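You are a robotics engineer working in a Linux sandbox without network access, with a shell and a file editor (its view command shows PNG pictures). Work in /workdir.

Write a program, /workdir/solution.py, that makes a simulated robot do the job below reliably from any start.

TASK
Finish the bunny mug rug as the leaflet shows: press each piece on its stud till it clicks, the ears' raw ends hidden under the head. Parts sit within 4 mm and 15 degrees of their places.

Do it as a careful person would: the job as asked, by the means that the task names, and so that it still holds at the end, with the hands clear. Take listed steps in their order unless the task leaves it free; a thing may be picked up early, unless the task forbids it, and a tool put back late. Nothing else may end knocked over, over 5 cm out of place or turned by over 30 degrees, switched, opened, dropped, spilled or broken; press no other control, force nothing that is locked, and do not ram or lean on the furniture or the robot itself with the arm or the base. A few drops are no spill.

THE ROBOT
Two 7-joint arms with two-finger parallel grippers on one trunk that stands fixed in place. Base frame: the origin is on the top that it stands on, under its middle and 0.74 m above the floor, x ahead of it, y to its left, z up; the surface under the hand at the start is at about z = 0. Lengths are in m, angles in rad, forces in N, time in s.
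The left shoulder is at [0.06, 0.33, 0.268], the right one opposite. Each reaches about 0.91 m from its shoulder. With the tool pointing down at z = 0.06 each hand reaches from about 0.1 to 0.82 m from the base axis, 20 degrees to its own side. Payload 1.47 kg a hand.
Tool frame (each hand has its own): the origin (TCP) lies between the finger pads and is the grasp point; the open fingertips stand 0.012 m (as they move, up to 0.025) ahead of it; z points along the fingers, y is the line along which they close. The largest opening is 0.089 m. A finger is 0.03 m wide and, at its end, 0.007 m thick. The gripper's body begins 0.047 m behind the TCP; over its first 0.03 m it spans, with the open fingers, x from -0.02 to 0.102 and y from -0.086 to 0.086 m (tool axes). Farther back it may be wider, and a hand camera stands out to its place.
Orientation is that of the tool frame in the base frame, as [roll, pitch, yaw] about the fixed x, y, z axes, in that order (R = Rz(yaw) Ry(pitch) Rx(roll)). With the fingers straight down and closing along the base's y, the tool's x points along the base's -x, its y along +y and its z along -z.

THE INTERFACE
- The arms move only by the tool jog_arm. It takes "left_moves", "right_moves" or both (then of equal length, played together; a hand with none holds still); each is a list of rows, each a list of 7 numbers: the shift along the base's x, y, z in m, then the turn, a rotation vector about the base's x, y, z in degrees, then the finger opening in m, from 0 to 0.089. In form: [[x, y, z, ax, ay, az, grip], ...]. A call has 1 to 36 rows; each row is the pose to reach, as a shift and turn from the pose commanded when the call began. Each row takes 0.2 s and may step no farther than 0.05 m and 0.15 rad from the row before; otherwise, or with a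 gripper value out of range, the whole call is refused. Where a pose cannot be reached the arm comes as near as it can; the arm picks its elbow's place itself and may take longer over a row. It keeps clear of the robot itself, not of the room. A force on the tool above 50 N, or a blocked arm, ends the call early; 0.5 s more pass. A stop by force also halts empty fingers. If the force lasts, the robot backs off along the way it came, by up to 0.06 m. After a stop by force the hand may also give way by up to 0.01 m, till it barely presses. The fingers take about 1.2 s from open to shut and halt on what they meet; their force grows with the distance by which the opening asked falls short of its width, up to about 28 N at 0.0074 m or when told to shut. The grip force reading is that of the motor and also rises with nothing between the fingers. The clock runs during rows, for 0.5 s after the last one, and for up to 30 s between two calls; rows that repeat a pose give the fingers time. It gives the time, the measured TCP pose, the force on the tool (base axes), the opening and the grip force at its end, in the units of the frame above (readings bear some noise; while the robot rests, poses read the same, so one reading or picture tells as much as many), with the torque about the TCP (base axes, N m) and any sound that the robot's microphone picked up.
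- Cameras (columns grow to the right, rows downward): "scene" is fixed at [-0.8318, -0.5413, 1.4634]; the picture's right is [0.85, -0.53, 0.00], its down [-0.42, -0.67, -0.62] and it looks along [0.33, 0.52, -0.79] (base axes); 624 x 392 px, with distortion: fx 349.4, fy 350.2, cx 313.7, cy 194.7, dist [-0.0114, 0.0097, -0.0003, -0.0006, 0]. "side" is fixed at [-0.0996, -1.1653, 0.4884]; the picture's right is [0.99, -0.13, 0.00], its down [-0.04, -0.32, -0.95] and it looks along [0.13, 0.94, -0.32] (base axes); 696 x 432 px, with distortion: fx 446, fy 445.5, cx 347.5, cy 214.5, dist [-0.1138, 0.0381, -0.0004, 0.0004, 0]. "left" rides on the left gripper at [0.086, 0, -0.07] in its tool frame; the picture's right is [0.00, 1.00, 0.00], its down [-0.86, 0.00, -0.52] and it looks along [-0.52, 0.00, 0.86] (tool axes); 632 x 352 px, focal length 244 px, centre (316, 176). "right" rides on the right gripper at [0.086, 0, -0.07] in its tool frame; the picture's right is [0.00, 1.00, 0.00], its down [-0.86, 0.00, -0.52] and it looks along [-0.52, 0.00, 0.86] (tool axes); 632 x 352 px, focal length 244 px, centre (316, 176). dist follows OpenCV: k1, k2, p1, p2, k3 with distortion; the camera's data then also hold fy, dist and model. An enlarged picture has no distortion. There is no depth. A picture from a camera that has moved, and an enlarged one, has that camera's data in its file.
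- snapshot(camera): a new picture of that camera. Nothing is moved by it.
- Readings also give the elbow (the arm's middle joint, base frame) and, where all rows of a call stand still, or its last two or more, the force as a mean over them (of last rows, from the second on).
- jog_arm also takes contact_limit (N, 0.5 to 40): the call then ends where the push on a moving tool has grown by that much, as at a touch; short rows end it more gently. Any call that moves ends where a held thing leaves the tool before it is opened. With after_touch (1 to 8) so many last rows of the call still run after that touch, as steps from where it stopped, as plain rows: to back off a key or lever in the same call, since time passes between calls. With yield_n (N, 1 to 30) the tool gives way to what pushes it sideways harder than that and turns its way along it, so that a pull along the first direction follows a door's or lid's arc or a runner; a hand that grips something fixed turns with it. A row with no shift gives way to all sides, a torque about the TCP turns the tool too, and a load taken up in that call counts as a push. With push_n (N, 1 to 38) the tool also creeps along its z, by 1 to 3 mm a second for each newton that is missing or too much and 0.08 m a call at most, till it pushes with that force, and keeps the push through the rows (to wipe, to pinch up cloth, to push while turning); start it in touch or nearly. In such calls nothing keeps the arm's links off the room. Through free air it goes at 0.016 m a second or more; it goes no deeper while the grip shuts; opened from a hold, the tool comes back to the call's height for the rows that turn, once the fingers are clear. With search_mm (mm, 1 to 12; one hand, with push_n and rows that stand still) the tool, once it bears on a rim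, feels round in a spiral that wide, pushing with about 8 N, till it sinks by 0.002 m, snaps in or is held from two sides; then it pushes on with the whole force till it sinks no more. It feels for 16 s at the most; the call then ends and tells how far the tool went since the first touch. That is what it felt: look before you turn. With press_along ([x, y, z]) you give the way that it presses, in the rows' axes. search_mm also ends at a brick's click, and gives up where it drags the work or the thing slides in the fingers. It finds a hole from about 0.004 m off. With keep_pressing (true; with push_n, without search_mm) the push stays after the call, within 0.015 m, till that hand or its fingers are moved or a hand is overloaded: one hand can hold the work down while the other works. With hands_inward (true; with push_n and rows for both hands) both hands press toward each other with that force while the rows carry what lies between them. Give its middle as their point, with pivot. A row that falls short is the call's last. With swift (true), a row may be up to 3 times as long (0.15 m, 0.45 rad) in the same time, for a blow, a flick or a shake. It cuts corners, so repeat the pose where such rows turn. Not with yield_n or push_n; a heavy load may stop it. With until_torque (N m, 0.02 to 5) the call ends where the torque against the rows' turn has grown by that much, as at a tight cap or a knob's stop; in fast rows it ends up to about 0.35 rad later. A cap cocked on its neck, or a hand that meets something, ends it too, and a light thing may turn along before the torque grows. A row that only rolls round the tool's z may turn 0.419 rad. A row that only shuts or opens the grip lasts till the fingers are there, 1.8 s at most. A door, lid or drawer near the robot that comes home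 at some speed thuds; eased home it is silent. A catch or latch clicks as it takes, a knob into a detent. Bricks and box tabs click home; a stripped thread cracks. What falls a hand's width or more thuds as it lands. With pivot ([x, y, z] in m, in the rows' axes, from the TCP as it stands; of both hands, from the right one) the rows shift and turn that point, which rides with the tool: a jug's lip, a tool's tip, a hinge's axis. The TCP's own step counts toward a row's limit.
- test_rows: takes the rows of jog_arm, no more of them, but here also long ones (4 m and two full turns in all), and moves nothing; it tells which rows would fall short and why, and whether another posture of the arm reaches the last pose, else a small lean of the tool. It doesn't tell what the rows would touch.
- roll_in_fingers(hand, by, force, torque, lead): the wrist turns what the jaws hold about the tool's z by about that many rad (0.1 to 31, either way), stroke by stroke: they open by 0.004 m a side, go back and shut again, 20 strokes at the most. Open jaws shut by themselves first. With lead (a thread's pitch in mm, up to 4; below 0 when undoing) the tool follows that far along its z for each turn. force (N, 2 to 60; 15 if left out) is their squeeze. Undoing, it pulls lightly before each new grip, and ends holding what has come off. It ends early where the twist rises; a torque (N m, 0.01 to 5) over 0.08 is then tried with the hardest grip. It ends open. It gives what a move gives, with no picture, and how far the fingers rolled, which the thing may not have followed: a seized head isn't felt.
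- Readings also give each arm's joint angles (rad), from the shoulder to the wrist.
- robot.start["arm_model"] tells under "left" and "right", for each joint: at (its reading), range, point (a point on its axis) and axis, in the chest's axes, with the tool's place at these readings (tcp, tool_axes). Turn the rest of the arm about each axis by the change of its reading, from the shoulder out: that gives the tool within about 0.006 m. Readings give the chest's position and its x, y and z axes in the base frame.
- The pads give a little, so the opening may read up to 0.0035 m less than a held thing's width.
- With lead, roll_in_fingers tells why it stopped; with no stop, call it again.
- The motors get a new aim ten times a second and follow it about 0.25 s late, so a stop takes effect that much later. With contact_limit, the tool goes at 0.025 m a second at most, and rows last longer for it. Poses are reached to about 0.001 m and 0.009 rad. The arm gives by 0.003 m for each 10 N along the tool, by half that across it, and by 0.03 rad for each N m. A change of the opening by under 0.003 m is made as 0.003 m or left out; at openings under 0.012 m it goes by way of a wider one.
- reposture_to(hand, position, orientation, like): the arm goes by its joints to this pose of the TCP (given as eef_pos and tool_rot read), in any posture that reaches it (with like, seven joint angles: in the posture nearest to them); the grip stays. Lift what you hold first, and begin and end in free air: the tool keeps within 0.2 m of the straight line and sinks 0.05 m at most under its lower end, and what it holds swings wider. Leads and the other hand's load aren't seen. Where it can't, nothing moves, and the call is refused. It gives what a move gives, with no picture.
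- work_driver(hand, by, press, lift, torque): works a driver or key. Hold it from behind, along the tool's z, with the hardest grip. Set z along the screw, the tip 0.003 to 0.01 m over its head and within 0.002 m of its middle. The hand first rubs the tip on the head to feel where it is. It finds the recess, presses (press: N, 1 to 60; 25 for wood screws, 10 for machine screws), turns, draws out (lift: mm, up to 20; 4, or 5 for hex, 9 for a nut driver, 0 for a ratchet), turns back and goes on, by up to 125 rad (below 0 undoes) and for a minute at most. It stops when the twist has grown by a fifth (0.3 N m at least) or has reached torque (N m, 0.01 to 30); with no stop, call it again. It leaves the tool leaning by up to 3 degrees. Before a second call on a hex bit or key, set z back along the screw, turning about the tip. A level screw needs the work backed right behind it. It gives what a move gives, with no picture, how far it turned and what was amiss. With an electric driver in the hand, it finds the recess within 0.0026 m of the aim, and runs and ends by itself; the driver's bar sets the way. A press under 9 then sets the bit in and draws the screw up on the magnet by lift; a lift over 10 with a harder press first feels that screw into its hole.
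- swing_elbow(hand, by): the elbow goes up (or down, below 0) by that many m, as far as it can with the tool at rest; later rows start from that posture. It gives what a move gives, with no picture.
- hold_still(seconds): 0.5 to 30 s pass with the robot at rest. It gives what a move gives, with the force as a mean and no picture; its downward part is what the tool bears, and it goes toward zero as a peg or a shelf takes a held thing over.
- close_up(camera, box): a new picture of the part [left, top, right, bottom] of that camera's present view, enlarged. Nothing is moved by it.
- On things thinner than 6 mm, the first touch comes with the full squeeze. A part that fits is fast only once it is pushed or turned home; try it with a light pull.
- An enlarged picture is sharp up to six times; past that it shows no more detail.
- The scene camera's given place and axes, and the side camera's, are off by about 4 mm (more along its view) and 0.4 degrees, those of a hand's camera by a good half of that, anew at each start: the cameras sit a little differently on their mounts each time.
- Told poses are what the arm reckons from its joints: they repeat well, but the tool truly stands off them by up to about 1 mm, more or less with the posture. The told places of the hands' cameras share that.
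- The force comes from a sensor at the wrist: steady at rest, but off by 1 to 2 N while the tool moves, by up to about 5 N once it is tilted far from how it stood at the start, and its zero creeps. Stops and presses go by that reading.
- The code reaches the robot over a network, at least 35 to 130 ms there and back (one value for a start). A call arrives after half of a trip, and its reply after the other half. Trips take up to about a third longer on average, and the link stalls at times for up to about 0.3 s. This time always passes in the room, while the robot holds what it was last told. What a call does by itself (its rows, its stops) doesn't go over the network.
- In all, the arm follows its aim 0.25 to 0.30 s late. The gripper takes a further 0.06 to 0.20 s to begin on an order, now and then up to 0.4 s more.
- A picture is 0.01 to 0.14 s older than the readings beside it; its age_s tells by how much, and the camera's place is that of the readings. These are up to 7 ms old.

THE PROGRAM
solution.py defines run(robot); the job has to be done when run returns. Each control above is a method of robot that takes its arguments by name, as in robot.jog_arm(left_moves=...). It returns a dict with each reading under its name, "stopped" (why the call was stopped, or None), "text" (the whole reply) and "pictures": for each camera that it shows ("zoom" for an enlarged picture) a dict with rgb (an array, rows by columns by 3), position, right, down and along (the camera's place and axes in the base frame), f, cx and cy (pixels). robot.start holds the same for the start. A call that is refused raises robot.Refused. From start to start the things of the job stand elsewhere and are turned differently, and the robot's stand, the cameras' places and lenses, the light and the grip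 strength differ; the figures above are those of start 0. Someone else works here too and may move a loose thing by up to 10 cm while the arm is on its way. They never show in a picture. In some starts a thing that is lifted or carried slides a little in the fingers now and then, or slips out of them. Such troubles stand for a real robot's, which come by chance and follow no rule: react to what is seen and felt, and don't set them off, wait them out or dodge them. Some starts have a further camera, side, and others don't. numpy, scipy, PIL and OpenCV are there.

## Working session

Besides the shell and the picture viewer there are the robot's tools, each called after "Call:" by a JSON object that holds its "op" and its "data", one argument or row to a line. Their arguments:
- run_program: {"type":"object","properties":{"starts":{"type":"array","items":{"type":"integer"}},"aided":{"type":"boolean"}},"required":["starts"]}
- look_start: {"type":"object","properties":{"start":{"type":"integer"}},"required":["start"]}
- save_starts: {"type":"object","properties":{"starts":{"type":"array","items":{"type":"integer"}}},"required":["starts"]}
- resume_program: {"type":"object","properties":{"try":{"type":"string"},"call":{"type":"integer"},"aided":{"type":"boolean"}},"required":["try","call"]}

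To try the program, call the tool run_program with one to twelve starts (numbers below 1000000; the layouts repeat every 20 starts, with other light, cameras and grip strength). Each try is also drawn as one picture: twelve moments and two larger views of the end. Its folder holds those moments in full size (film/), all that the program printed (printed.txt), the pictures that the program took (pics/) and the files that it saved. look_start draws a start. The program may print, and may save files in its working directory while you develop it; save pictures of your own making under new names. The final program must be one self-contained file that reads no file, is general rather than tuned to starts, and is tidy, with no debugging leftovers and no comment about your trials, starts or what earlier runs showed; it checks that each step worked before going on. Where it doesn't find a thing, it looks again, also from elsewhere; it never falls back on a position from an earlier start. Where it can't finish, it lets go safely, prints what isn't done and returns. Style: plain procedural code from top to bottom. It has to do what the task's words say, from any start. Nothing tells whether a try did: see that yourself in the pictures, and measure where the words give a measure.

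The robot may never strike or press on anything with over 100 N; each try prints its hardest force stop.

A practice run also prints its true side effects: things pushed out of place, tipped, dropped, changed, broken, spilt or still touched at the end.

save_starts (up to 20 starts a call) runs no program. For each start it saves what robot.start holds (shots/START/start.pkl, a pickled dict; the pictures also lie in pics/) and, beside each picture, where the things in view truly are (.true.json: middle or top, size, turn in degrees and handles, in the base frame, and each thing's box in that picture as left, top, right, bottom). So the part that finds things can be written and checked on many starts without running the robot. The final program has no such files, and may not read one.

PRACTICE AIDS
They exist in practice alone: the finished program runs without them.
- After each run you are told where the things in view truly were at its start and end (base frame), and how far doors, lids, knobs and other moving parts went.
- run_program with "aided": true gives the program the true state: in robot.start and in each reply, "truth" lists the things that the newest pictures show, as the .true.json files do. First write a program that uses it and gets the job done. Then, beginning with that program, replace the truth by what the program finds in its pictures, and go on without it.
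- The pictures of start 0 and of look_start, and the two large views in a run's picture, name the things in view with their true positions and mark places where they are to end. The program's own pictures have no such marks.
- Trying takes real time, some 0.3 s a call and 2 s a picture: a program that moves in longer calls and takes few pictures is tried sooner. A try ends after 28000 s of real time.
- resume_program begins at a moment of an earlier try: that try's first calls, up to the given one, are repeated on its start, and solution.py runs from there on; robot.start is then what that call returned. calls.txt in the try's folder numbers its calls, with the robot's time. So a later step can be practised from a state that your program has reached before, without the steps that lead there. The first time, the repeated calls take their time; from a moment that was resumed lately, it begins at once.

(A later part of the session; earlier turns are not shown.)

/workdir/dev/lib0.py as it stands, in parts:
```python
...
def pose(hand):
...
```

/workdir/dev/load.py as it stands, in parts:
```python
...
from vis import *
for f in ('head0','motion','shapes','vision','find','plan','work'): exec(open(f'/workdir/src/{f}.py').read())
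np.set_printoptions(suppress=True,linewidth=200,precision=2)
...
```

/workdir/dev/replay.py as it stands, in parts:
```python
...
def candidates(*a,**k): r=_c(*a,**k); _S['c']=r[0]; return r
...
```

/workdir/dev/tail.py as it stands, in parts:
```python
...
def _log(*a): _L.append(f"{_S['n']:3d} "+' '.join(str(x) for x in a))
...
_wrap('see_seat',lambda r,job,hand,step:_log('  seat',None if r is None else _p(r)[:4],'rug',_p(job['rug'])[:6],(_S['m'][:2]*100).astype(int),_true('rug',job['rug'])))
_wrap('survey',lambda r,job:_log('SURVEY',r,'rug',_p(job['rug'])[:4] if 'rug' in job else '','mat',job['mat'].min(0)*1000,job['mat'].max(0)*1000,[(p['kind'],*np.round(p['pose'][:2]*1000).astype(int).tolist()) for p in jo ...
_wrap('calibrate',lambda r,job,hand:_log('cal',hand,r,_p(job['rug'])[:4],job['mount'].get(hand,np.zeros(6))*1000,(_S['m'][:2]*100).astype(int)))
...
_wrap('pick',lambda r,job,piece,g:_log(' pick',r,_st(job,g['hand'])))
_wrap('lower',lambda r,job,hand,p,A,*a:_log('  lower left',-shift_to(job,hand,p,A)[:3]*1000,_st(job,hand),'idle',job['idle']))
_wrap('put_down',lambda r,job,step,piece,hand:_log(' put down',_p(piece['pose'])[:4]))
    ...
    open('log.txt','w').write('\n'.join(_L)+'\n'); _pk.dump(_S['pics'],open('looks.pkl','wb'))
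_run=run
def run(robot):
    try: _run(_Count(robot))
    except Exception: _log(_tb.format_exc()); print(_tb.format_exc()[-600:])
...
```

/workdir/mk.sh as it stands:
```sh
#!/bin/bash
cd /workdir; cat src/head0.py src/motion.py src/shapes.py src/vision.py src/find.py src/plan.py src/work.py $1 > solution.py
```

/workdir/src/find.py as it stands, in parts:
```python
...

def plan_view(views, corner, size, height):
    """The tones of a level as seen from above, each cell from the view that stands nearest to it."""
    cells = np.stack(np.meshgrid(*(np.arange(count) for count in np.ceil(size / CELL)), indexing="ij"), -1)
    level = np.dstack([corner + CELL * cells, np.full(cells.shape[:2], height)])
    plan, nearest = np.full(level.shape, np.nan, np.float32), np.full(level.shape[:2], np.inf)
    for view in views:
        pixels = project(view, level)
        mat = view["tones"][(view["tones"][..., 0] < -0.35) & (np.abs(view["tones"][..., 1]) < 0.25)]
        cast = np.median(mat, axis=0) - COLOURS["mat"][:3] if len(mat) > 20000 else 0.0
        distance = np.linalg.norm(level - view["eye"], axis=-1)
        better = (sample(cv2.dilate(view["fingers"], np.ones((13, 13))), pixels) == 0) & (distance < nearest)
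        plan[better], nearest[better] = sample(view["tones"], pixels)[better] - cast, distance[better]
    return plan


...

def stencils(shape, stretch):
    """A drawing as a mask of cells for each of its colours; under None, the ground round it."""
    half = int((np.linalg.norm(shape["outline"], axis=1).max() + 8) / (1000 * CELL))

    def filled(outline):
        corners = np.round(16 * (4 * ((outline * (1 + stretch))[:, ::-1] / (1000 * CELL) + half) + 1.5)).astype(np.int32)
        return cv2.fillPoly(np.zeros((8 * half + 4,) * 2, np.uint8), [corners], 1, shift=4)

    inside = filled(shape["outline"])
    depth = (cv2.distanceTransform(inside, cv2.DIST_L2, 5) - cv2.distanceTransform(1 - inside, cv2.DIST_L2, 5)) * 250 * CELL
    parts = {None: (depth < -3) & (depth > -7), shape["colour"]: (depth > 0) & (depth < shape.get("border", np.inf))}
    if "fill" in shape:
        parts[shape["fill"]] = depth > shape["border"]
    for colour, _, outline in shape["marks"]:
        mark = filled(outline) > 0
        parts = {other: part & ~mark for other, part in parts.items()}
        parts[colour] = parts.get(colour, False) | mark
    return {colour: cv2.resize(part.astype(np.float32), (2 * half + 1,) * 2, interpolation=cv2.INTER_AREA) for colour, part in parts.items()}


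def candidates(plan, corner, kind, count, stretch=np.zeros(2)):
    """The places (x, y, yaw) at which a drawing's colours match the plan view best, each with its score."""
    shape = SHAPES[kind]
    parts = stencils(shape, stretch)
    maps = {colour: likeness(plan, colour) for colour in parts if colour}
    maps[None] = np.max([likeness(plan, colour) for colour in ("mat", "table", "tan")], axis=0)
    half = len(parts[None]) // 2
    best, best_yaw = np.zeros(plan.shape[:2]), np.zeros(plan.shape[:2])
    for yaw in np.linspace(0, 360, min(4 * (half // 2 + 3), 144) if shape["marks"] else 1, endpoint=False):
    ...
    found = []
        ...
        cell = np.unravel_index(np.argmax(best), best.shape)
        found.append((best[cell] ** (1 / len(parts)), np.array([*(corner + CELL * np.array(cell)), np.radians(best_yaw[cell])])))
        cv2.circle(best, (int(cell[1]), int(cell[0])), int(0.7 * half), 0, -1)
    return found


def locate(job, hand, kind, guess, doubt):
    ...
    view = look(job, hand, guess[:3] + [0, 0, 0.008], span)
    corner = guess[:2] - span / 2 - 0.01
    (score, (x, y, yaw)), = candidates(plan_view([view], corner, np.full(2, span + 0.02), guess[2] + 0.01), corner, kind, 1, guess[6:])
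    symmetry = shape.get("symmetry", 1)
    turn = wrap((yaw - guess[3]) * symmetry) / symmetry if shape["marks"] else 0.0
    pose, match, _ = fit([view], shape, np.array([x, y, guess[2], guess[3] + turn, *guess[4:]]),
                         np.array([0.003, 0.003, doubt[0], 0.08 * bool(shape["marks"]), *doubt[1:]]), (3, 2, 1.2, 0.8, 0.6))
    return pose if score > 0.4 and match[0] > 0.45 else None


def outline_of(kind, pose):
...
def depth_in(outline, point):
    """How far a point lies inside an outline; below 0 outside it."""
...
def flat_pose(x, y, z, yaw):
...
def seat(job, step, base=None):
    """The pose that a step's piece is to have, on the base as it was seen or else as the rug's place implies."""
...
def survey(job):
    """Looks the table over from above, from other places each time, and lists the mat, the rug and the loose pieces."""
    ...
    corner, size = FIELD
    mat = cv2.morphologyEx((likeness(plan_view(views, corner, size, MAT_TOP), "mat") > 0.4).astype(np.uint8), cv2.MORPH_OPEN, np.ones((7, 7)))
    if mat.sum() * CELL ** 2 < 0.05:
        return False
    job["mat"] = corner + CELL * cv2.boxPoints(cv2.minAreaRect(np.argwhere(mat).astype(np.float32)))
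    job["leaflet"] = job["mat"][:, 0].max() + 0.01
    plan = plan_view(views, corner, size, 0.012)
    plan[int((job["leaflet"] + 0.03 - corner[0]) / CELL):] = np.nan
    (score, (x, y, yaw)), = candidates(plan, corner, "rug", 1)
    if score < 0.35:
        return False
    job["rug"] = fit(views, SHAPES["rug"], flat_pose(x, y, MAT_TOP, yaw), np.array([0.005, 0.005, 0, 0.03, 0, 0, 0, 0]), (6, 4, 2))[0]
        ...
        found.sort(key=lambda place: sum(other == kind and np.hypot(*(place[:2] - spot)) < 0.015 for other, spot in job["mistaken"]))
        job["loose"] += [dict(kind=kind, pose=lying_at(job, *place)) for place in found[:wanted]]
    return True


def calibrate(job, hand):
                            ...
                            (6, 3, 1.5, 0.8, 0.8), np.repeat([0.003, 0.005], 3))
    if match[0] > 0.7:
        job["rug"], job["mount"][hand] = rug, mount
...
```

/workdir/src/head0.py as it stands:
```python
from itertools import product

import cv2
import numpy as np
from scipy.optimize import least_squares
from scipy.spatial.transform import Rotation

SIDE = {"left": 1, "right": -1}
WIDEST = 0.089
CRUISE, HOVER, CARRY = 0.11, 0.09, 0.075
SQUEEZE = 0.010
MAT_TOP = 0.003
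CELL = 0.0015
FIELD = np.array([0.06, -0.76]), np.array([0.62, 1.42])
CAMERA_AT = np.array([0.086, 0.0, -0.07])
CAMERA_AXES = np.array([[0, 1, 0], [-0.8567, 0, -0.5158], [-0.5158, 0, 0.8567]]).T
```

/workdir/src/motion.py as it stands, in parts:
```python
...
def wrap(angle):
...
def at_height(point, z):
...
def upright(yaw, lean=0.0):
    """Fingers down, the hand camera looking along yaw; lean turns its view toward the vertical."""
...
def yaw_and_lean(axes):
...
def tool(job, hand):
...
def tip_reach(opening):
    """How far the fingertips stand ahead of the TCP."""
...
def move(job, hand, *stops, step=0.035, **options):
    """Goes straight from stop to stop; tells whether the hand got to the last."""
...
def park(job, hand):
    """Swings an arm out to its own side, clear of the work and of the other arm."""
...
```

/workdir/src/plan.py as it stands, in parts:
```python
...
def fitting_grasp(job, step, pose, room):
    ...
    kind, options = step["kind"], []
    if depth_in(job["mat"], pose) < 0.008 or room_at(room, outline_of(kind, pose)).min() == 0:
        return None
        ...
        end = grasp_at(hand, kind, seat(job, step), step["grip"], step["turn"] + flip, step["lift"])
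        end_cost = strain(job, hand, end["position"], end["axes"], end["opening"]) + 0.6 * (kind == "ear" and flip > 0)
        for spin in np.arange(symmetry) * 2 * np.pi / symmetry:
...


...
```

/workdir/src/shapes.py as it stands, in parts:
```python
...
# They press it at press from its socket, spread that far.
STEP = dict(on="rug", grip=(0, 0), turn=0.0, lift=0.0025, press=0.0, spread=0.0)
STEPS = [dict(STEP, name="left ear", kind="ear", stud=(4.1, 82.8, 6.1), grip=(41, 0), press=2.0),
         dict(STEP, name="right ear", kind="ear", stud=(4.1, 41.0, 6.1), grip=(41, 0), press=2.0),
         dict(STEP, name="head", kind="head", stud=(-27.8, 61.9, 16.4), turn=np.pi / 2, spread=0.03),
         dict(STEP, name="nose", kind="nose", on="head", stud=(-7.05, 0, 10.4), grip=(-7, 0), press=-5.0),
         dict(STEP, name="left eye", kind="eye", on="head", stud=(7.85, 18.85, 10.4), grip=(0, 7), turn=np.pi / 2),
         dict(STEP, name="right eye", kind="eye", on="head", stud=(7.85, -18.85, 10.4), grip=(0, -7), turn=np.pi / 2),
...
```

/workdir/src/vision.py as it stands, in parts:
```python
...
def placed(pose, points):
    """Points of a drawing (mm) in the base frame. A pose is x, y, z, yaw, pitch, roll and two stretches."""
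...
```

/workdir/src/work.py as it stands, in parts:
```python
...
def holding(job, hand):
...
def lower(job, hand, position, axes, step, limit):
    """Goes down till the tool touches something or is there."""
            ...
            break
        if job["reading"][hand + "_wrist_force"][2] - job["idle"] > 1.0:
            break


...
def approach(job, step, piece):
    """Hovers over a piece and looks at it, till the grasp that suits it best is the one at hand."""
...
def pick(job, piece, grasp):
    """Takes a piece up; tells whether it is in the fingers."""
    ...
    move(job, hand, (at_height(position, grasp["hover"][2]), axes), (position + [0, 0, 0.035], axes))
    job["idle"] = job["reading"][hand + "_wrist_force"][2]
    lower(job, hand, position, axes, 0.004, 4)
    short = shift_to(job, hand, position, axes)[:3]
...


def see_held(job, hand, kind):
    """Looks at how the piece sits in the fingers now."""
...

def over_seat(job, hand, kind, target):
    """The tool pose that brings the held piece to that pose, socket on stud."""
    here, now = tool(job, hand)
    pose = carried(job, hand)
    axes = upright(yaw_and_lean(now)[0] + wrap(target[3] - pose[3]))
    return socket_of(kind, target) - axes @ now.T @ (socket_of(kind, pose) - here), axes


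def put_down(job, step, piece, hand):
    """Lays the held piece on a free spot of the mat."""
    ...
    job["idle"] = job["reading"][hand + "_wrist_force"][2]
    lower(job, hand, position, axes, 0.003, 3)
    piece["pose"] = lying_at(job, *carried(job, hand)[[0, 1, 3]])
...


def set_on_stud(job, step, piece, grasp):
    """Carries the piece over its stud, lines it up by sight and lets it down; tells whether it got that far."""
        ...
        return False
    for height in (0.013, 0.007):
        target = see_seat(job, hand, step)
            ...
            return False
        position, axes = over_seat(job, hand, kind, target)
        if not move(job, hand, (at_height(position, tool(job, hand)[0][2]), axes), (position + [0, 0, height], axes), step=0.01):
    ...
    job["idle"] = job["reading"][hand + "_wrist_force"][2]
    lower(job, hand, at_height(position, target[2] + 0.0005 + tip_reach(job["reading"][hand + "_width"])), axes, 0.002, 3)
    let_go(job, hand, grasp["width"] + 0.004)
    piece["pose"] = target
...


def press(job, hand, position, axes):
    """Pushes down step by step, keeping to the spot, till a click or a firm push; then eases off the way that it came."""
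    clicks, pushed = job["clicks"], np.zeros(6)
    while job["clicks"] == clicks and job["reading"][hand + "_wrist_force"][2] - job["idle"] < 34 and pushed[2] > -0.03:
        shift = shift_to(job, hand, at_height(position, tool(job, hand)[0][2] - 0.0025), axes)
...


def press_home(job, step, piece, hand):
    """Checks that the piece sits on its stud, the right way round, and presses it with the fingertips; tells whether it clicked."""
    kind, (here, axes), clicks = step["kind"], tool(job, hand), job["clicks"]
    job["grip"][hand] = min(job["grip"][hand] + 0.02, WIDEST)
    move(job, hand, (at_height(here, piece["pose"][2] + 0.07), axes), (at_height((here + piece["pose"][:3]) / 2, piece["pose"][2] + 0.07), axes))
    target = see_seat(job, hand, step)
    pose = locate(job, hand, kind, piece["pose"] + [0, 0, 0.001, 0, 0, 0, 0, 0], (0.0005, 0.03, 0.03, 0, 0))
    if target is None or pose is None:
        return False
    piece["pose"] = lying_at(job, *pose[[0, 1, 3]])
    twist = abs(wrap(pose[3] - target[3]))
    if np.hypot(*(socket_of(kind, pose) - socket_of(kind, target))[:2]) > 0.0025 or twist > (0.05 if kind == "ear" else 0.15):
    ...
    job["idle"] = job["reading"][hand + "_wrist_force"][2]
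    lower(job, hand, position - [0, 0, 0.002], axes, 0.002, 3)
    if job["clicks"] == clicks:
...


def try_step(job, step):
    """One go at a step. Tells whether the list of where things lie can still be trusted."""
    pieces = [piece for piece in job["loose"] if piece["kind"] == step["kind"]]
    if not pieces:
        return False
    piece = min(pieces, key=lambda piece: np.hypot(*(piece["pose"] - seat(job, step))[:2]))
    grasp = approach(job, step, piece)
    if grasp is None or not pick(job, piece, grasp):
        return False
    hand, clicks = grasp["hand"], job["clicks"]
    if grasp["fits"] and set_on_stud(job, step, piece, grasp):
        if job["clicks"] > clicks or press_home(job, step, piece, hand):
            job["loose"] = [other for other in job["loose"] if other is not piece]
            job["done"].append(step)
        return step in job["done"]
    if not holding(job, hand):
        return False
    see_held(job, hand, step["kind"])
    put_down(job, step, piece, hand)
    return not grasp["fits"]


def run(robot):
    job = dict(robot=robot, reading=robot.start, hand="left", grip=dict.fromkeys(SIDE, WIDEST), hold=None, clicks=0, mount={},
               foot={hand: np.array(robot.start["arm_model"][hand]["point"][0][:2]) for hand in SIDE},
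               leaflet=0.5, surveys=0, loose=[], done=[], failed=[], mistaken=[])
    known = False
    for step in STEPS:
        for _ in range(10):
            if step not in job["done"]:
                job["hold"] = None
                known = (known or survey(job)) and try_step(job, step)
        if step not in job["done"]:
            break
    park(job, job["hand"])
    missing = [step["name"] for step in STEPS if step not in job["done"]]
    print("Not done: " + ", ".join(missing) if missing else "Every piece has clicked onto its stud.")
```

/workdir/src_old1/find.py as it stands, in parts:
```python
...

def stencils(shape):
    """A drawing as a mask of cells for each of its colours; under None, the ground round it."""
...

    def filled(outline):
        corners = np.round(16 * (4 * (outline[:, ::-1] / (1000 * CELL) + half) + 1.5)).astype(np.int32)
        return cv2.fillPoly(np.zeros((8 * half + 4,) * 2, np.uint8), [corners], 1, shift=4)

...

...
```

```bash
cd /workdir; python3 - <<'E'
def sub(f,*pairs):
    s=open('/workdir/src/'+f).read()
    for a,b in zip(pairs[::2],pairs[1::2]):
        assert s.count(a)>=1,(f,a)
        s=s.replace(a,b)
    open('/workdir/src/'+f,'w').write(s)
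sub('shapes.py','grip=(41, 0), press=2.0','grip=(6, 0), lift=0.004, dip=0.14, press=2.0','lift=0.0025, press','lift=0.0025, dip=0.0, press')
sub('find.py',
'''def plan_view(views, corner, size, height):
    """The tones of a level as seen from above, each cell from the view that stands nearest to it."""''','''def plan_view(views, frame, corner, size):
    """The tones in the plane of a pose, each cell from the view that stands nearest to it."""''',
'level = np.dstack([corner + CELL * cells, np.full(cells.shape[:2], height)])','level = placed(frame, np.pad(1000 * (corner + CELL * cells).reshape(-1, 2), ((0, 0), (0, 1)))).reshape(*cells.shape[:2], 3)',
'def stencils(shape, stretch):','def stencils(shape):','(outline * (1 + stretch))[:, ::-1]','outline[:, ::-1]',
'count, stretch=np.zeros(2)):','count):','stencils(shape, stretch)','stencils(shape)',
'''        found.append((best[cell] ** (1 / len(parts)), np.array([*(corner + CELL * np.array(cell)), np.radians(best_yaw[cell])])))
        cv2.circle(best, (int(cell[1]), int(cell[0])), int(0.7 * half), 0, -1)
''','''        x, y, yaw = *(corner + CELL * np.array(cell)), np.radians(best_yaw[cell])
        found.append((best[cell] ** (1 / len(parts)), np.array([x, y, yaw])))
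        covered = [np.round((outline_of(kind, flat_pose(x, y, 0, yaw)) - corner)[:, ::-1] / CELL).astype(np.int32)]
        cv2.polylines(cv2.fillPoly(best, covered, 0), covered, True, 0, 12)
''',
'''    corner = guess[:2] - span / 2 - 0.01
    (score, (x, y, yaw)), = candidates(plan_view([view], corner, np.full(2, span + 0.02), guess[2] + 0.01), corner, kind, 1, guess[6:])
''','''    corner = np.full(2, -span / 2 - 0.01)
    (score, (x, y, yaw)), = candidates(plan_view([view], guess + 0.01 * np.eye(8)[2], corner, -2 * corner), corner, kind, 1)
''',
'wrap((yaw - guess[3]) * symmetry) / symmetry if shape["marks"] else 0.0','wrap(yaw * symmetry) / symmetry',
'np.array([x, y, guess[2], guess[3] + turn, *guess[4:]])','np.array([*placed(guess, 1000 * np.array([x, y, 0])), guess[3] + turn, *guess[4:]])',
'score > 0.4 and match[0] > 0.45','score > 0.3 and match[0] > 0.5',
'plan_view(views, corner, size, MAT_TOP)','plan_view(views, flat_pose(0, 0, MAT_TOP, 0), corner, size)',
'plan_view(views, corner, size, 0.012)','plan_view(views, flat_pose(0, 0, 0.012, 0), corner, size)',
'if match[0] > 0.7:','if match[0] > 0.55:',
'''    if mat.sum() * CELL ** 2 < 0.05:
        return False''','''    if mat.sum() * CELL ** 2 < 0.05:
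        return''','''    if score < 0.35:
        return False''','''    if score < 0.35:
        return''','''for place in found[:wanted]]
    return True''','''for place in found[:wanted]]
    job["known"] = True''')
sub('plan.py','if depth_in(job["mat"], pose) < 0.008 or room_at','if pose[2] != MAT_TOP or depth_in(job["mat"], pose) < 0.008 or room_at',
' + 0.6 * (kind == "ear" and flip > 0)',' + 0.25 * (kind == "ear" and flip > 0)')
sub('work.py','''        if job["reading"][hand + "_wrist_force"][2] - job["idle"] > 1.0:
            break
''','',
'''    job["idle"] = job["reading"][hand + "_wrist_force"][2]
    lower(job, hand, position, axes, 0.004, 4)''','''    lower(job, hand, position, axes, 0.004, 4)''',
'''    job["idle"] = job["reading"][hand + "_wrist_force"][2]
    lower(job, hand, position, axes, 0.003, 3)''','''    lower(job, hand, position, axes, 0.003, 3)''',
'''    job["idle"] = job["reading"][hand + "_wrist_force"][2]
    lower(job, hand, at_height(''','''    lower(job, hand, at_height(''',
'''    job["idle"] = job["reading"][hand + "_wrist_force"][2]
    lower(job, hand, position - ''','''    lower(job, hand, position - ''',
'''    clicks, pushed = job["clicks"], np.zeros(6)
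    while job["clicks"] == clicks and job["reading"][hand + "_wrist_force"][2] - job["idle"] < 34 and''','''    clicks, pushed, idle = job["clicks"], np.zeros(6), job["reading"][hand + "_wrist_force"][2]
    while job["clicks"] == clicks and job["reading"][hand + "_wrist_force"][2] - idle < 33 and''',
'''def over_seat(job, hand, kind, target):
    """The tool pose that brings the held piece to that pose, socket on stud."""''','''def over_seat(job, hand, kind, target, dip=0.0):
    """The tool pose that brings the held piece to that pose, socket on stud, with its socket's end tipped down by dip."""''',
'''    axes = upright(yaw_and_lean(now)[0] + wrap(target[3] - pose[3]))
''','''    yaw = yaw_and_lean(now)[0] + wrap(target[3] - pose[3])
    axes = upright(yaw, -dip * np.cos(yaw - target[3]))
''',
'for height in (0.013, 0.007):','for height, dip in ((0.013, 0.0), (0.007, step["dip"])):',
'position, axes = over_seat(job, hand, kind, target)','position, axes = over_seat(job, hand, kind, target, dip)',
'''    lower(job, hand, at_height(position, target[2] + 0.0005 + tip_reach(job["reading"][hand + "_width"])), axes, 0.002, 3)
''','''    floor = target[2] + 0.0005 + tip_reach(job["reading"][hand + "_width"])
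    lower(job, hand, at_height(position, max(position[2] - 0.002, floor)), axes, 0.002, 3)
''',
'''    kind, (here, axes), clicks = step["kind"], tool(job, hand), job["clicks"]
''','''    kind, clicks, axes = step["kind"], job["clicks"], upright(yaw_and_lean(tool(job, hand)[1])[0])
''',
'''    move(job, hand, (at_height(here, piece["pose"][2] + 0.07), axes), (at_height((here + piece["pose"][:3]) / 2, piece["pose"][2] + 0.07), axes))
''','''    move(job, hand, (piece["pose"][:3] + [0, 0, 0.075], axes))
''',
'''    if target is None or pose is None:
        return False
''','''    if target is None or pose is None:
        job["known"] = False
        return False
''')
s=open('/workdir/src/work.py').read()
s=s[:s.index('def try_step')]+'''def try_step(job, step):
    """One go at a step: fits its piece, or moves it to where it can be taken better. What goes amiss calls for a new survey."""
    pieces = [piece for piece in job["loose"] if piece["kind"] == step["kind"]]
    piece = min(pieces, key=lambda piece: np.hypot(*(piece["pose"] - seat(job, step))[:2]), default=None)
    grasp = piece and approach(job, step, piece)
    if not grasp or not pick(job, piece, grasp):
        job["known"] = False
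        return
    hand, clicks = grasp["hand"], job["clicks"]
    if grasp["fits"] and set_on_stud(job, step, piece, grasp):
        if job["clicks"] > clicks or press_home(job, step, piece, hand):
            job["loose"] = [other for other in job["loose"] if other is not piece]
            job["done"].append(step)
        return
    see_held(job, hand, step["kind"])
    job["known"] = holding(job, hand) and not grasp["fits"]
    if holding(job, hand):
        put_down(job, step, piece, hand)


def run(robot):
    job = dict(robot=robot, reading=robot.start, hand="left", grip=dict.fromkeys(SIDE, WIDEST), hold=None, clicks=0, mount={},
               foot={hand: np.array(robot.start["arm_model"][hand]["point"][0][:2]) for hand in SIDE},
               leaflet=0.5, known=False, surveys=0, loose=[], done=[], failed=[], mistaken=[])
    for step in STEPS:
        for _ in range(TRIES):
            job["hold"] = None
            if not job["known"]:
                survey(job)
            if job["known"]:
                try_step(job, step)
            if step in job["done"]:
                break
        else:
            break
    park(job, job["hand"])
    missing = [step["name"] for step in STEPS if step not in job["done"]]
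    print("Not done: " + ", ".join(missing) if missing else "Every piece has clicked onto its stud.")
'''
open('/workdir/src/work.py','w').write(s)
sub('head0.py','SQUEEZE = 0.010\n','SQUEEZE = 0.010\nTRIES = 12\n')
s=open('/workdir/dev/tail.py').read()
s=s.replace(",'idle',job['idle']","").replace("_log('SURVEY',r,","_log('SURVEY',job['known'],").replace("_run=run\n","_run=run\nTRIES=5\n")
s=s.replace("[(p['kind'],*np.round(p['pose'][:2]*1000).astype(int).tolist()) for p in job['loose']]","' '.join(f\"{p['kind']}({p['pose'][0]*1000:.0f},{p['pose'][1]*1000:.0f})\" for p in job['loose'])")
open('/workdir/dev/tail.py','w').write(s)
E
python3 dev/replay.py 018 ear | cut -c1-130 | sed -n '1,4p;7p;10p;13p'; python3 dev/t8.py | cut -c1-150 | head -8; ./mk.sh dev/tail.py
```

```text
018 52 ear ok   w53 s0.69 coarse [-348.75 -320.75] fit [-0.4  1.1  2.9] [ 0.6 -1.4 -0.3] [89 35] tilt 0
018 62 ear ok   w29 s0.41 coarse [-441.25  -51.75] fit [-0.7  0.1 -0.2] [ 0.1 -1.  -0.6] [92  0] tilt 1
018 65 ear ok   w29 s0.41 coarse [-443.75  -54.25] fit [-1.6  0.7  0.4] [ 0.2 -1.  -0.3] [97  0] tilt 0
018 73 ear ok   w55 s0.69 coarse [-442.25  -53.25] fit [-1.8  0.3  2.9] [0.6 0.2 0.2] [92 35] tilt 2
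018 203 ear ok   w53 s0.59 coarse [-447.75  -55.25] fit [0.8 0.9 1.5] [ 0.2  3.9 -0.7] [93 79] tilt 2
018 281 ear ok   w39 s0.46 coarse [-443.25  -49.75] fit [-0.1  0.6  0.1] [ 0.4  3.2 -0.3] [84 59] tilt 2
018 376 ear ok   w53 s0.58 coarse [-432.75  -55.75] fit [-1.9  0.3  4.5] [-0.4  6.6 -5.3] [85 69] tilt 9
0 l r r r [eye r r0.282 w-76 l-0.00 W13] r r r [carrot r r0.402 w23 l-0.00 W24] r 0.3s
1 l [ear r r0.175 w-101 l0.35 W39] r r [eye r r0.120 w1 l-0.42 W14] l [paw l r0.481 w84 l-0.00 W30] r r 0.5s
2 r r l r r [paw l r0.489 w-55 l-0.00 W32] r r [bow r r0.371 w15 l-0.00 W22] 0.2s
3 r r r r r r r [paw r r0.224 w66 l-0.00 W30] r [bow l r0.459 w-111 l-0.00 W22] 0.2s
4 r [ear r r0.209 w-37 l-0.26 W38] r r r r r r r l 0.4s
5 r [ear l r0.350 w-8 l-0.00 W39] [head l r0.164 w-101 l0.35 W59] r r r r r [carrot r r0.152 w16 l-0.42 W24] l 0.6s
6 l r l l l l r [carrot r r0.273 w-101 l-0.00 W24] l 0.3s
7 r r r r r r l [paw r r0.351 w-95 l-0.00 W30] [carrot r r0.223 w37 l-0.00 W24] l 0.4s
```

Call:
{"op": "run_program", "data": {
  "starts": [0,19],
  "aided": true
}}

```text
start 0: the program ran to its end; ended at 1032 s after 551 calls; force stops 0; side effects: none; picture: runs/019_start0/film.png
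truly, at the start (base frame, m): padded floral ear middle [0.347, 0.319, 0.008], turned 81.0 degrees; padded floral ear middle [0.25, -0.36, 0.008], turned -135.0 degrees; felt paw middle [0.237, 0.078, 0.008], turned -52.0 degrees; felt paw middle [0.244, -0.227, 0.008], turned -134.0 degrees; dotted bow middle [0.306, 0.221, 0.008], turned 98.0 degrees; felt carrot middle [0.454, -0.411, 0.008], turned 101.0 degrees; felt bunny head middle [0.205, 0.17, 0.01], turned 79.0 degrees; button eye middle [0.503, -0.267, 0.008], turned 88.0 degrees; button eye middle [0.199, -0.085, 0.008], turned 29.0 degrees; button nose middle [0.517, -0.371, 0.008], turned -160.0 degrees; bunny mug rug middle [0.387, -0.03, 0.014], turned -90.0 degrees; leaflet middle [0.677, -0.03, 0.133], turned -90.0 degrees; teal class mat middle [0.382, -0.03, 0.002], turned -90.0 degrees
truly, at the end (base frame, m): padded floral ear middle [0.439, 0.056, 0.015], turned -88.0 degrees; padded floral ear middle [0.439, 0.01, 0.015], turned -92.0 degrees; felt paw middle [0.237, 0.078, 0.008], turned -52.0 degrees; felt paw middle [0.244, -0.227, 0.008], turned -134.0 degrees; dotted bow middle [0.306, 0.221, 0.008], turned 98.0 degrees; felt carrot middle [0.454, -0.411, 0.008], turned 101.0 degrees; felt bunny head middle [0.358, 0.032, 0.028], turned -88.0 degrees; button eye middle [0.503, -0.267, 0.008], turned 88.0 degrees; button eye middle [0.363, 0.143, 0.008], turned -26.0 degrees; button nose middle [0.351, 0.032, 0.036], turned -81.0 degrees; red fabric middle [0.314, -0.573, 0.021], its own corners [[0.376, -0.625, 0.014], [0.322, -0.479, 0.003], [0.314, -0.615, 0.045], [0.292, -0.732, 0.001]], 20% lying open
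Not done: left eye, right eye, left paw, right paw, carrot, bow
calls 551 surveys 7 steps 14

start 19: the program ran to its end; ended at 808 s after 432 calls; force stops 0; side effects: none; picture: runs/019_start19/film.png
truly, at the start (base frame, m): padded floral ear middle [0.378, 0.35, 0.008], turned 12.0 degrees; padded floral ear middle [0.206, -0.068, 0.008], turned 31.0 degrees; felt paw middle [0.496, 0.3, 0.008], turned -140.0 degrees; felt paw middle [0.261, -0.273, 0.008], turned 158.0 degrees; dotted bow middle [0.294, 0.375, 0.008], turned 157.0 degrees; felt carrot middle [0.471, -0.243, 0.008], turned -73.0 degrees; felt bunny head middle [0.228, 0.247, 0.01], turned -67.0 degrees; button eye middle [0.376, -0.148, 0.008], turned -37.0 degrees; button eye middle [0.303, -0.35, 0.008], turned -30.0 degrees; button nose middle [0.511, -0.042, 0.008], turned 148.0 degrees; bunny mug rug middle [0.387, 0.02, 0.014], turned -90.0 degrees; teal class mat middle [0.382, 0.02, 0.002], turned -90.0 degrees; leaflet middle [0.677, 0.02, 0.133], turned -90.0 degrees
truly, at the end (base frame, m): padded floral ear middle [0.441, 0.101, 0.015], turned -90.0 degrees; padded floral ear middle [0.441, 0.06, 0.015], turned -90.0 degrees; felt paw middle [0.496, 0.3, 0.008], turned -140.0 degrees; felt paw middle [0.261, -0.273, 0.008], turned 158.0 degrees; dotted bow middle [0.294, 0.375, 0.008], turned 157.0 degrees; felt carrot middle [0.471, -0.243, 0.008], turned -73.0 degrees; felt bunny head middle [0.36, 0.08, 0.028], turned -90.0 degrees; button eye middle [0.376, -0.148, 0.008], turned -37.0 degrees; button eye middle [0.303, -0.35, 0.008], turned -30.0 degrees; button nose middle [0.243, 0.075, 0.008], turned -64.0 degrees; red fabric middle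 [0.314, -0.523, 0.021], its own corners [[0.376, -0.575, 0.014], [0.322, -0.429, 0.003], [0.314, -0.565, 0.045], [0.292, -0.682, 0.001]], 20% lying open
Not done: nose, left eye, right eye, left paw, right paw, carrot, bow
calls 432 surveys 6 steps 9
```

```bash
cd /workdir; grep -v "  seat" runs/019_start0/log.txt | cut -c1-190 | sed 's/  */ /g' | head -130
```

```text
 30 SURVEY True rug [383.2 -30.4 3. -0.2] mat [ 196.5 -410.5] [565.5 347. ] carrot(454,-414) nose(516,-373) head(204,168) bow(303,221) eye(502,-268) eye(202,-88) ear(344,318) ear(250,-36
 30 STEP left ear
 49 cal left True [385.6 -29.4 3.4 -0. ] [-1.9 1. -2.2 -0.7 -0.3 1.6] [80 71]
 52 locate ear [ 3. 1.5 2.3 1.7 -0.5 -0.4 0. 0. ] @ [343.5 318.5 3. 169.6] s0.71 m [98 32] T(347,319,z3,y171,t0)
 52 grasp left fits r0.281 wrist-7 lean-0.00 W39.0
 54 lower left [ 0.1 -0.4 0.5] F[ 0.3 -0.1 0. ] w48.8 g0.1
 57 pick True F[ 0.2 0.2 -0.2] w38.9 g25.0
 61 locate ear [-2.2 0.9 -0.4 -0.1 -1.2 -0. 0. 0. ] @ [438.5 53.2 46.3 -0. ] s0.59 m [91 33] T(438,53,z46,y0,t0)
 64 locate ear [-0.3 0. -0.1 -0. 0.3 0. 0. 0. ] @ [439.2 54.5 23.5 -0.1] s0.58 m [93 35] T(441,54,z24,y0,t0)
 66 lower left [-0.1 -0.1 1.1] F[ 1.6 -0.3 2. ] w38.9 g25.0
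 71 locate ear [-1.5 0.6 0.4 0.8 -0.9 0.2 0. 0. ] @ [439. 54. 10.1 -0. ] s0.67 m [93 35] T(440,54,z10,y1,t1)
 75 lower left [ 0.1 -0.7 3.8] F[-0.1 0.4 0.6] w0.0 g23.2
 79 ! None ['heard: snap']
 80 press [4, 11, 13, 18, 0]
 80 press_home True
 80 -> None True t 171.9
 80 STEP right ear
 98 cal right True [387.2 -29.8 3.5 -0.6] [-1.1 -2.5 -0.6 -0.1 -1.6 8.8] [87 85]
102 locate ear [ 0.8 0.6 1.4 -0.2 -0.6 0.1 0. 0. ] @ [ 250.5 -361. 3. 315. ] s0.69 m [95 83] T(250,-360,z3,y-45,t0)
102 grasp right fits r0.199 wrist-35 lean-0.00 W39.0
105 lower left [ 0.5 -0.2 31.1] F[-0.1 0.1 0.1] w48.8 g0.1
107 pick False F[0. 0.1 0. ] w48.8 g0.0
107 -> None False t 230.1
135 SURVEY True rug [386.2 -29.1 3. 0.1] mat [ 198. -409.] [565.5 348.5] carrot(453,-410) nose(514,-372) head(204,172) bow(304,223) eye(201,-84) eye(502,-268) ear(249,-358) paw(243,-226
135 STEP right ear
143 locate ear [ 2.2 -2.5 1.1 -0.2 -0.8 0. 0. 0. ] @ [ 249. -358. 3. 315.] s0.69 m [94 84] T(250,-360,z3,y-45,t0)
143 grasp right SHIFT r0.189 wrist-37 lean-0.26 W39.0
145 lower left [-0.5 0.2 0.4] F[-0.1 -0.1 0.1] w48.8 g0.0
148 pick True F[-0.2 -0.2 -0.4] w38.9 g24.5
149 locate ear [ 0.4 1.4 -0.3 -0.1 -0.1 0. 0. 0. ] @ [ 251.1 -360.4 45. -45.3] s0.57 m [65 27] T(250,-360,z45,y-45,t1)
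153 lower left [ 0.4 -0.3 2.6] F[-0.8 0.2 0.3] w38.9 g24.0
155 put down [ 258.4 -364.4 3. -75.6]
155 -> None False t 335.6
155 STEP right ear
158 locate ear [-0.2 -0.6 2.3 0.2 -1.3 -0.4 0. 0. ] @ [ 258.4 -364.4 3. -75.6] s0.68 m [99 67] T(258,-364,z3,y-75,t0)
158 grasp right fits r0.204 wrist-64 lean-0.00 W39.0
160 lower left [-0.3 0. 0.1] F[-0.1 0. 0. ] w48.8 g0.0
163 pick True F[-0.4 0.4 -0.3] w38.9 g24.7
168 locate ear [-6.1 0.8 -0.4 -0.7 0.9 -0.1 0. 0. ] @ [439.4 12.1 46. 0.2] s0.49 m [77 57] T(433,12,z46,y0,t0)
171 locate ear [ 0.6 0. -0.1 -0.1 -0.4 0.1 0. 0. ] @ [440.2 11.1 22.6 -0.5] s0.49 m [87 83] T(440,10,z23,y0,t0)
174 lower left [0.1 0.4 1. ] F[-0.6 0.5 2.1] w38.5 g23.4
179 locate ear [-1.5 0.9 -0.1 -1.9 1.3 -0.3 0. 0. ] @ [440.2 11.7 10.6 -0.6] s0.55 m [92 81] T(438,12,z10,y-2,t1)
183 lower left [0.6 0.4 3.4] F[-0.8 0. 0.5] w0.0 g21.8
188 ! None ['heard: snap']
189 press [4, 11, 15, 17, 22, 0]
189 press_home True
189 -> None True t 382.0
189 STEP head
195 TRAVEL FAILED right [204. 171.5 93. ] [-103.5 -0. ] [-120.7 45.6 0.2 -0.3 -0.3 22.1] [3.06, -1.279, -1.581, 1.887, -1.293, 1.466, 0.84]
201 TRAVEL FAILED right [204. 171.5 93. ] [-118.5 -0. ] [-119.8 44.3 0.2 -0.3 -0.2 7.1] [3.065, -1.25, -1.599, 1.887, -1.271, 1.442, 0.836]
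210 locate head [-0.3 -1.3 0.4 2.3 0.9 0.3 0. 0. ] @ [204. 171.5 3. 166.5] s0.76 m [ 97 100 96 96 92 92] T(205,170,z3,y169,t0)
210 grasp left SHIFT r0.215 wrist-53 lean-0.00 W59.2
212 lower left [ 0.5 -0.3 -0.5] F[-0.4 0.1 0.1] w68.8 g0.1
215 pick True F[-0.3 -0.1 -0.3] w50.7 g5.0
216 locate head [-0.5 0.2 -0. -0.1 1.5 0.3 -1.5 0. ] @ [202.8 170. 50.2 168.9] s0.57 m [87 40 85 96 84 80] T(203,170,z49,y169,t2)
221 lower left [-0.1 0.1 2.4] F[-0.2 -0.2 0.5] w50.7 g4.4
223 put down [227.9 176.2 3. 168.8]
223 -> None False t 438.6
223 STEP head
227 locate head [-0.9 -0.4 1.6 0.1 -0. 0.9 0. 0. ] @ [227.9 176.2 3. 168.8] s0.81 m [ 96 100 100 92 80 80] T(228,176,z3,y169,t0)
227 grasp left fits r0.227 wrist-58 lean-0.00 W59.2
229 lower left [ 0.9 -0.7 -0.5] F[-0.2 0.5 0.1] w69.6 g0.0
232 pick False F[-0.1 0.1 0. ] w50.3 g4.7
232 -> None False t 452.2
261 SURVEY True rug [384.9 -26.3 3. 1. ] mat [ 198. -409.] [565.5 348.5] carrot(453,-410) nose(514,-372) head(234,178) bow(304,221) eye(502,-268) eye(201,-84) paw(243,-226) paw(236,79)
261 STEP head
269 locate head [ 0.4 1. 2.3 1.3 -0.1 -0.8 0. 0. ] @ [234. 177.5 3. 166.5] s0.80 m [100 100 100 80 88 84] T(236,176,z3,y168,t0)
269 grasp left fits r0.231 wrist119 lean-0.00 W59.2
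271 lower left [ 0. -0.5 0.3] F[-0.2 -0.1 0.1] w68.8 g0.0
274 pick True F[ 0. -0.1 -0.3] w50.7 g4.4
279 locate head [-1.7 1.3 -0. 0. 0.8 -0.3 -2.1 -1. ] @ [355.6 34.9 49.9 0.8] s0.61 m [ 90 100 66 84 88 88] T(351,36,z49,y1,t0)
282 locate head [-0.2 0.2 -0. -0.2 0.2 -0.1 -0.5 0. ] @ [355.2 35.5 32.5 0.8] s0.59 m [ 83 100 66 80 88 88] T(352,36,z32,y1,t0)
286 lower left [ 0.6 -0.1 3.4] F[-0.1 0.5 1. ] w50.7 g5.1
291 locate head [ 0.3 -0.1 0.4 0.3 0.4 -0.7 0. 0. ] @ [355.2 35.6 20.4 0.8] s0.69 m [ 91 100 92 100 92 84] T(357,36,z21,y1,t0)
295 lower left [ 0. -0.1 3. ] F[-0.3 0.6 1.2] w30.0 g0.1
299 ! None ['heard: snap']
300 ! stopped in row 5 (left hand): the held thing left the tool; the commanded pose is now the measured one []
300 press [5, 11, 15, 21, 0]
300 press_home True
300 -> None True t 578.1
300 STEP nose
307 locate nose [ 2.7 1.5 0.1 0. 0.5 -0.3 0. 0. ] @ [ 514.5 -371.5 3. 0. ] s0.89 m [88] T(517,-371,z3,y-70,t0)
307 grasp right fits r0.458 wrist-86 lean-0.00 W15.4
309 lower left [-0.3 -1. -0.4] F[-0.5 0.5 -0.5] w25.2 g0.0
312 pick True F[-0.6 0.3 -0.8] w15.5 g26.8
316 locate head [ 2.6 -0.6 0.9 -0.1 -0.7 0.1 0. 0. ] @ [355.9 36.1 19.8 0.7] s0.62 m [ 89 48 88 96 100 80] T(358,35,z21,y1,t0)
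317 locate nose None @ [348.5 36.1 47.4 0.5] s0.48 m [27] T(350,36,z42,y4,t11)
318 locate nose None @ [348.5 36.1 47.4 0.5] s0.48 m [35] T(350,36,z42,y4,t11)
323 lower left [ 0.2 -0.3 6.3] F[-0.6 0.3 0.2] w15.5 g27.0
325 put down [243.2 25.6 3. 0.4]
325 -> None False t 619.6
352 SURVEY True rug [385.7 -25.8 3. 0.8] mat [ 198. -410.5] [565.5 350. ] carrot(453,-412) nose(244,26) bow(304,223) eye(501,-266) eye(201,-84) paw(243,-225) paw(236,79)
352 STEP nose
356 locate nose [-1.6 1.2 0.2 0. -0.3 -0.4 0. 0. ] @ [244.5 26. 3. 0. ] s0.88 m [96] T(244,26,z3,y7,t0)
356 grasp left fits r0.350 wrist60 lean-0.00 W15.4
358 lower left [-0.4 -0.4 -0.4] F[ 0. -0.1 0.6] w25.2 g0.0
361 pick True F[0. 0.1 0.1] w15.5 g27.1
365 locate head [-0.1 0.2 0.9 0.4 -0.5 0.2 0. 0. ] @ [357. 35.7 19.4 0.8] s0.61 m [ 86 88 100 96 100 80] T(358,35,z21,y1,t0)
366 locate nose [ 0.8 0.3 0. 0. -0.1 -0. 0. 0. ] @ [350.1 35.9 47.4 0.9] s0.50 m [52] T(352,35,z47,y8,t1)
368 locate head [-0.3 0.3 0.9 0.4 -0.4 0.2 0. 0. ] @ [357. 35.7 19.4 0.8] s0.60 m [ 84 91 100 100 100 68] T(358,35,z21,y1,t0)
369 locate nose [-0.4 1. 0. 0. -0.1 0. 0. 0. ] @ [349.4 35.6 43.6 1.4] s0.48 m [58] T(350,35,z44,y8,t1)
372 ! stopped in row 2 (left hand): the force on the tool changed by as much as was asked; the commanded pose now lies on the row's line, as far along as the tool got ['heard: snap']
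372 lower left [ 0.3 -0.4 2.8] F[ 0.1 0.1 -0.4] w15.5 g27.7
374 -> None True t 706.6
374 STEP left eye
378 locate eye [-3.1 -0.7 0. 0. 0.2 0. 0. 0. ] @ [201. -83.5 3. 0. ] s0.80 m [100] T(199,-85,z3,y119,t0)
378 grasp left SHIFT r0.437 wrist72 lean-0.00 W13.5
380 lower left [-0.7 -0.4 0.4] F[0.4 0. 0.2] w23.7 g0.0
383 pick True F[0.4 0.1 0. ] w14.1 g27.4
384 locate eye [-1.9 0.5 0. 0. -0. 0. 0. 0. ] @ [198.7 -83.8 46.3 0. ] s0.40 m [100] T(200,-84,z49,y119,t0)
389 lower left [-0.1 -0.6 0.9] F[-0.1 0. 0.5] w13.7 g26.5
391 put down [227.9 -81.1 3. 0. ]
391 -> None False t 731.0
391 STEP left eye
395 locate eye [ 1.9 0.3 0.1 0. -0.5 0.2 0. 0. ] @ [227.9 -81.1 3. 0. ] s0.81 m [97] T(231,-82,z3,y122,t0)
395 grasp left fits r0.442 wrist68 lean-0.00 W13.4
397 lower left [0.2 0.4 0.3] F[ 0.1 -0.2 0.4] w23.3 g0.0
400 pick True F[ 0. -0.3 0. ] w13.7 g24.2
404 locate head [-0.4 -2.2 1.3 0.5 0.2 0. 0. 0. ] @ [357. 35.7 19.4 0.8] s0.54 m [ 90 100 100 72 96 16] T(358,32,z21,y2,t0)
405 locate eye None @ [364.8 54.8 47.4 1. ] s0.35 m [7] T(365,53,z47,y34,t1)
406 locate eye None @ [364.8 54.8 47.4 1. ] s0.35 m [13] T(365,53,z47,y34,t1)
411 lower left [0. 0.1 2.2] F[ 0.1 -0.1 0.7] w13.7 g24.5
413 put down [363.1 144.7 3. 1. ]
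413 -> None False t 761.1
442 SURVEY True rug [385.6 -28.6 3. 1.2] mat [ 198. -409.] [565.5 348.5] eye(501,-266) eye(362,143) carrot(453,-412) bow(304,221) paw(243,-225) paw(236,79)
442 STEP left eye
446 locate eye [1.7 0.4 0.2 0. 0.6 0.4 0. 0. ] @ [361.5 143. 3. 0. ] s0.83 m [86] T(363,143,z3,y34,t0)
446 grasp right fits r0.568 wrist32 lean-0.00 W13.4
448 lower left [ 0.2 0.3 -0.4] F[-0.3 0.5 -0.6] w22.9 g0.1
451 pick False F[-0.4 0.2 -0.9] w3.7 g0.1
```

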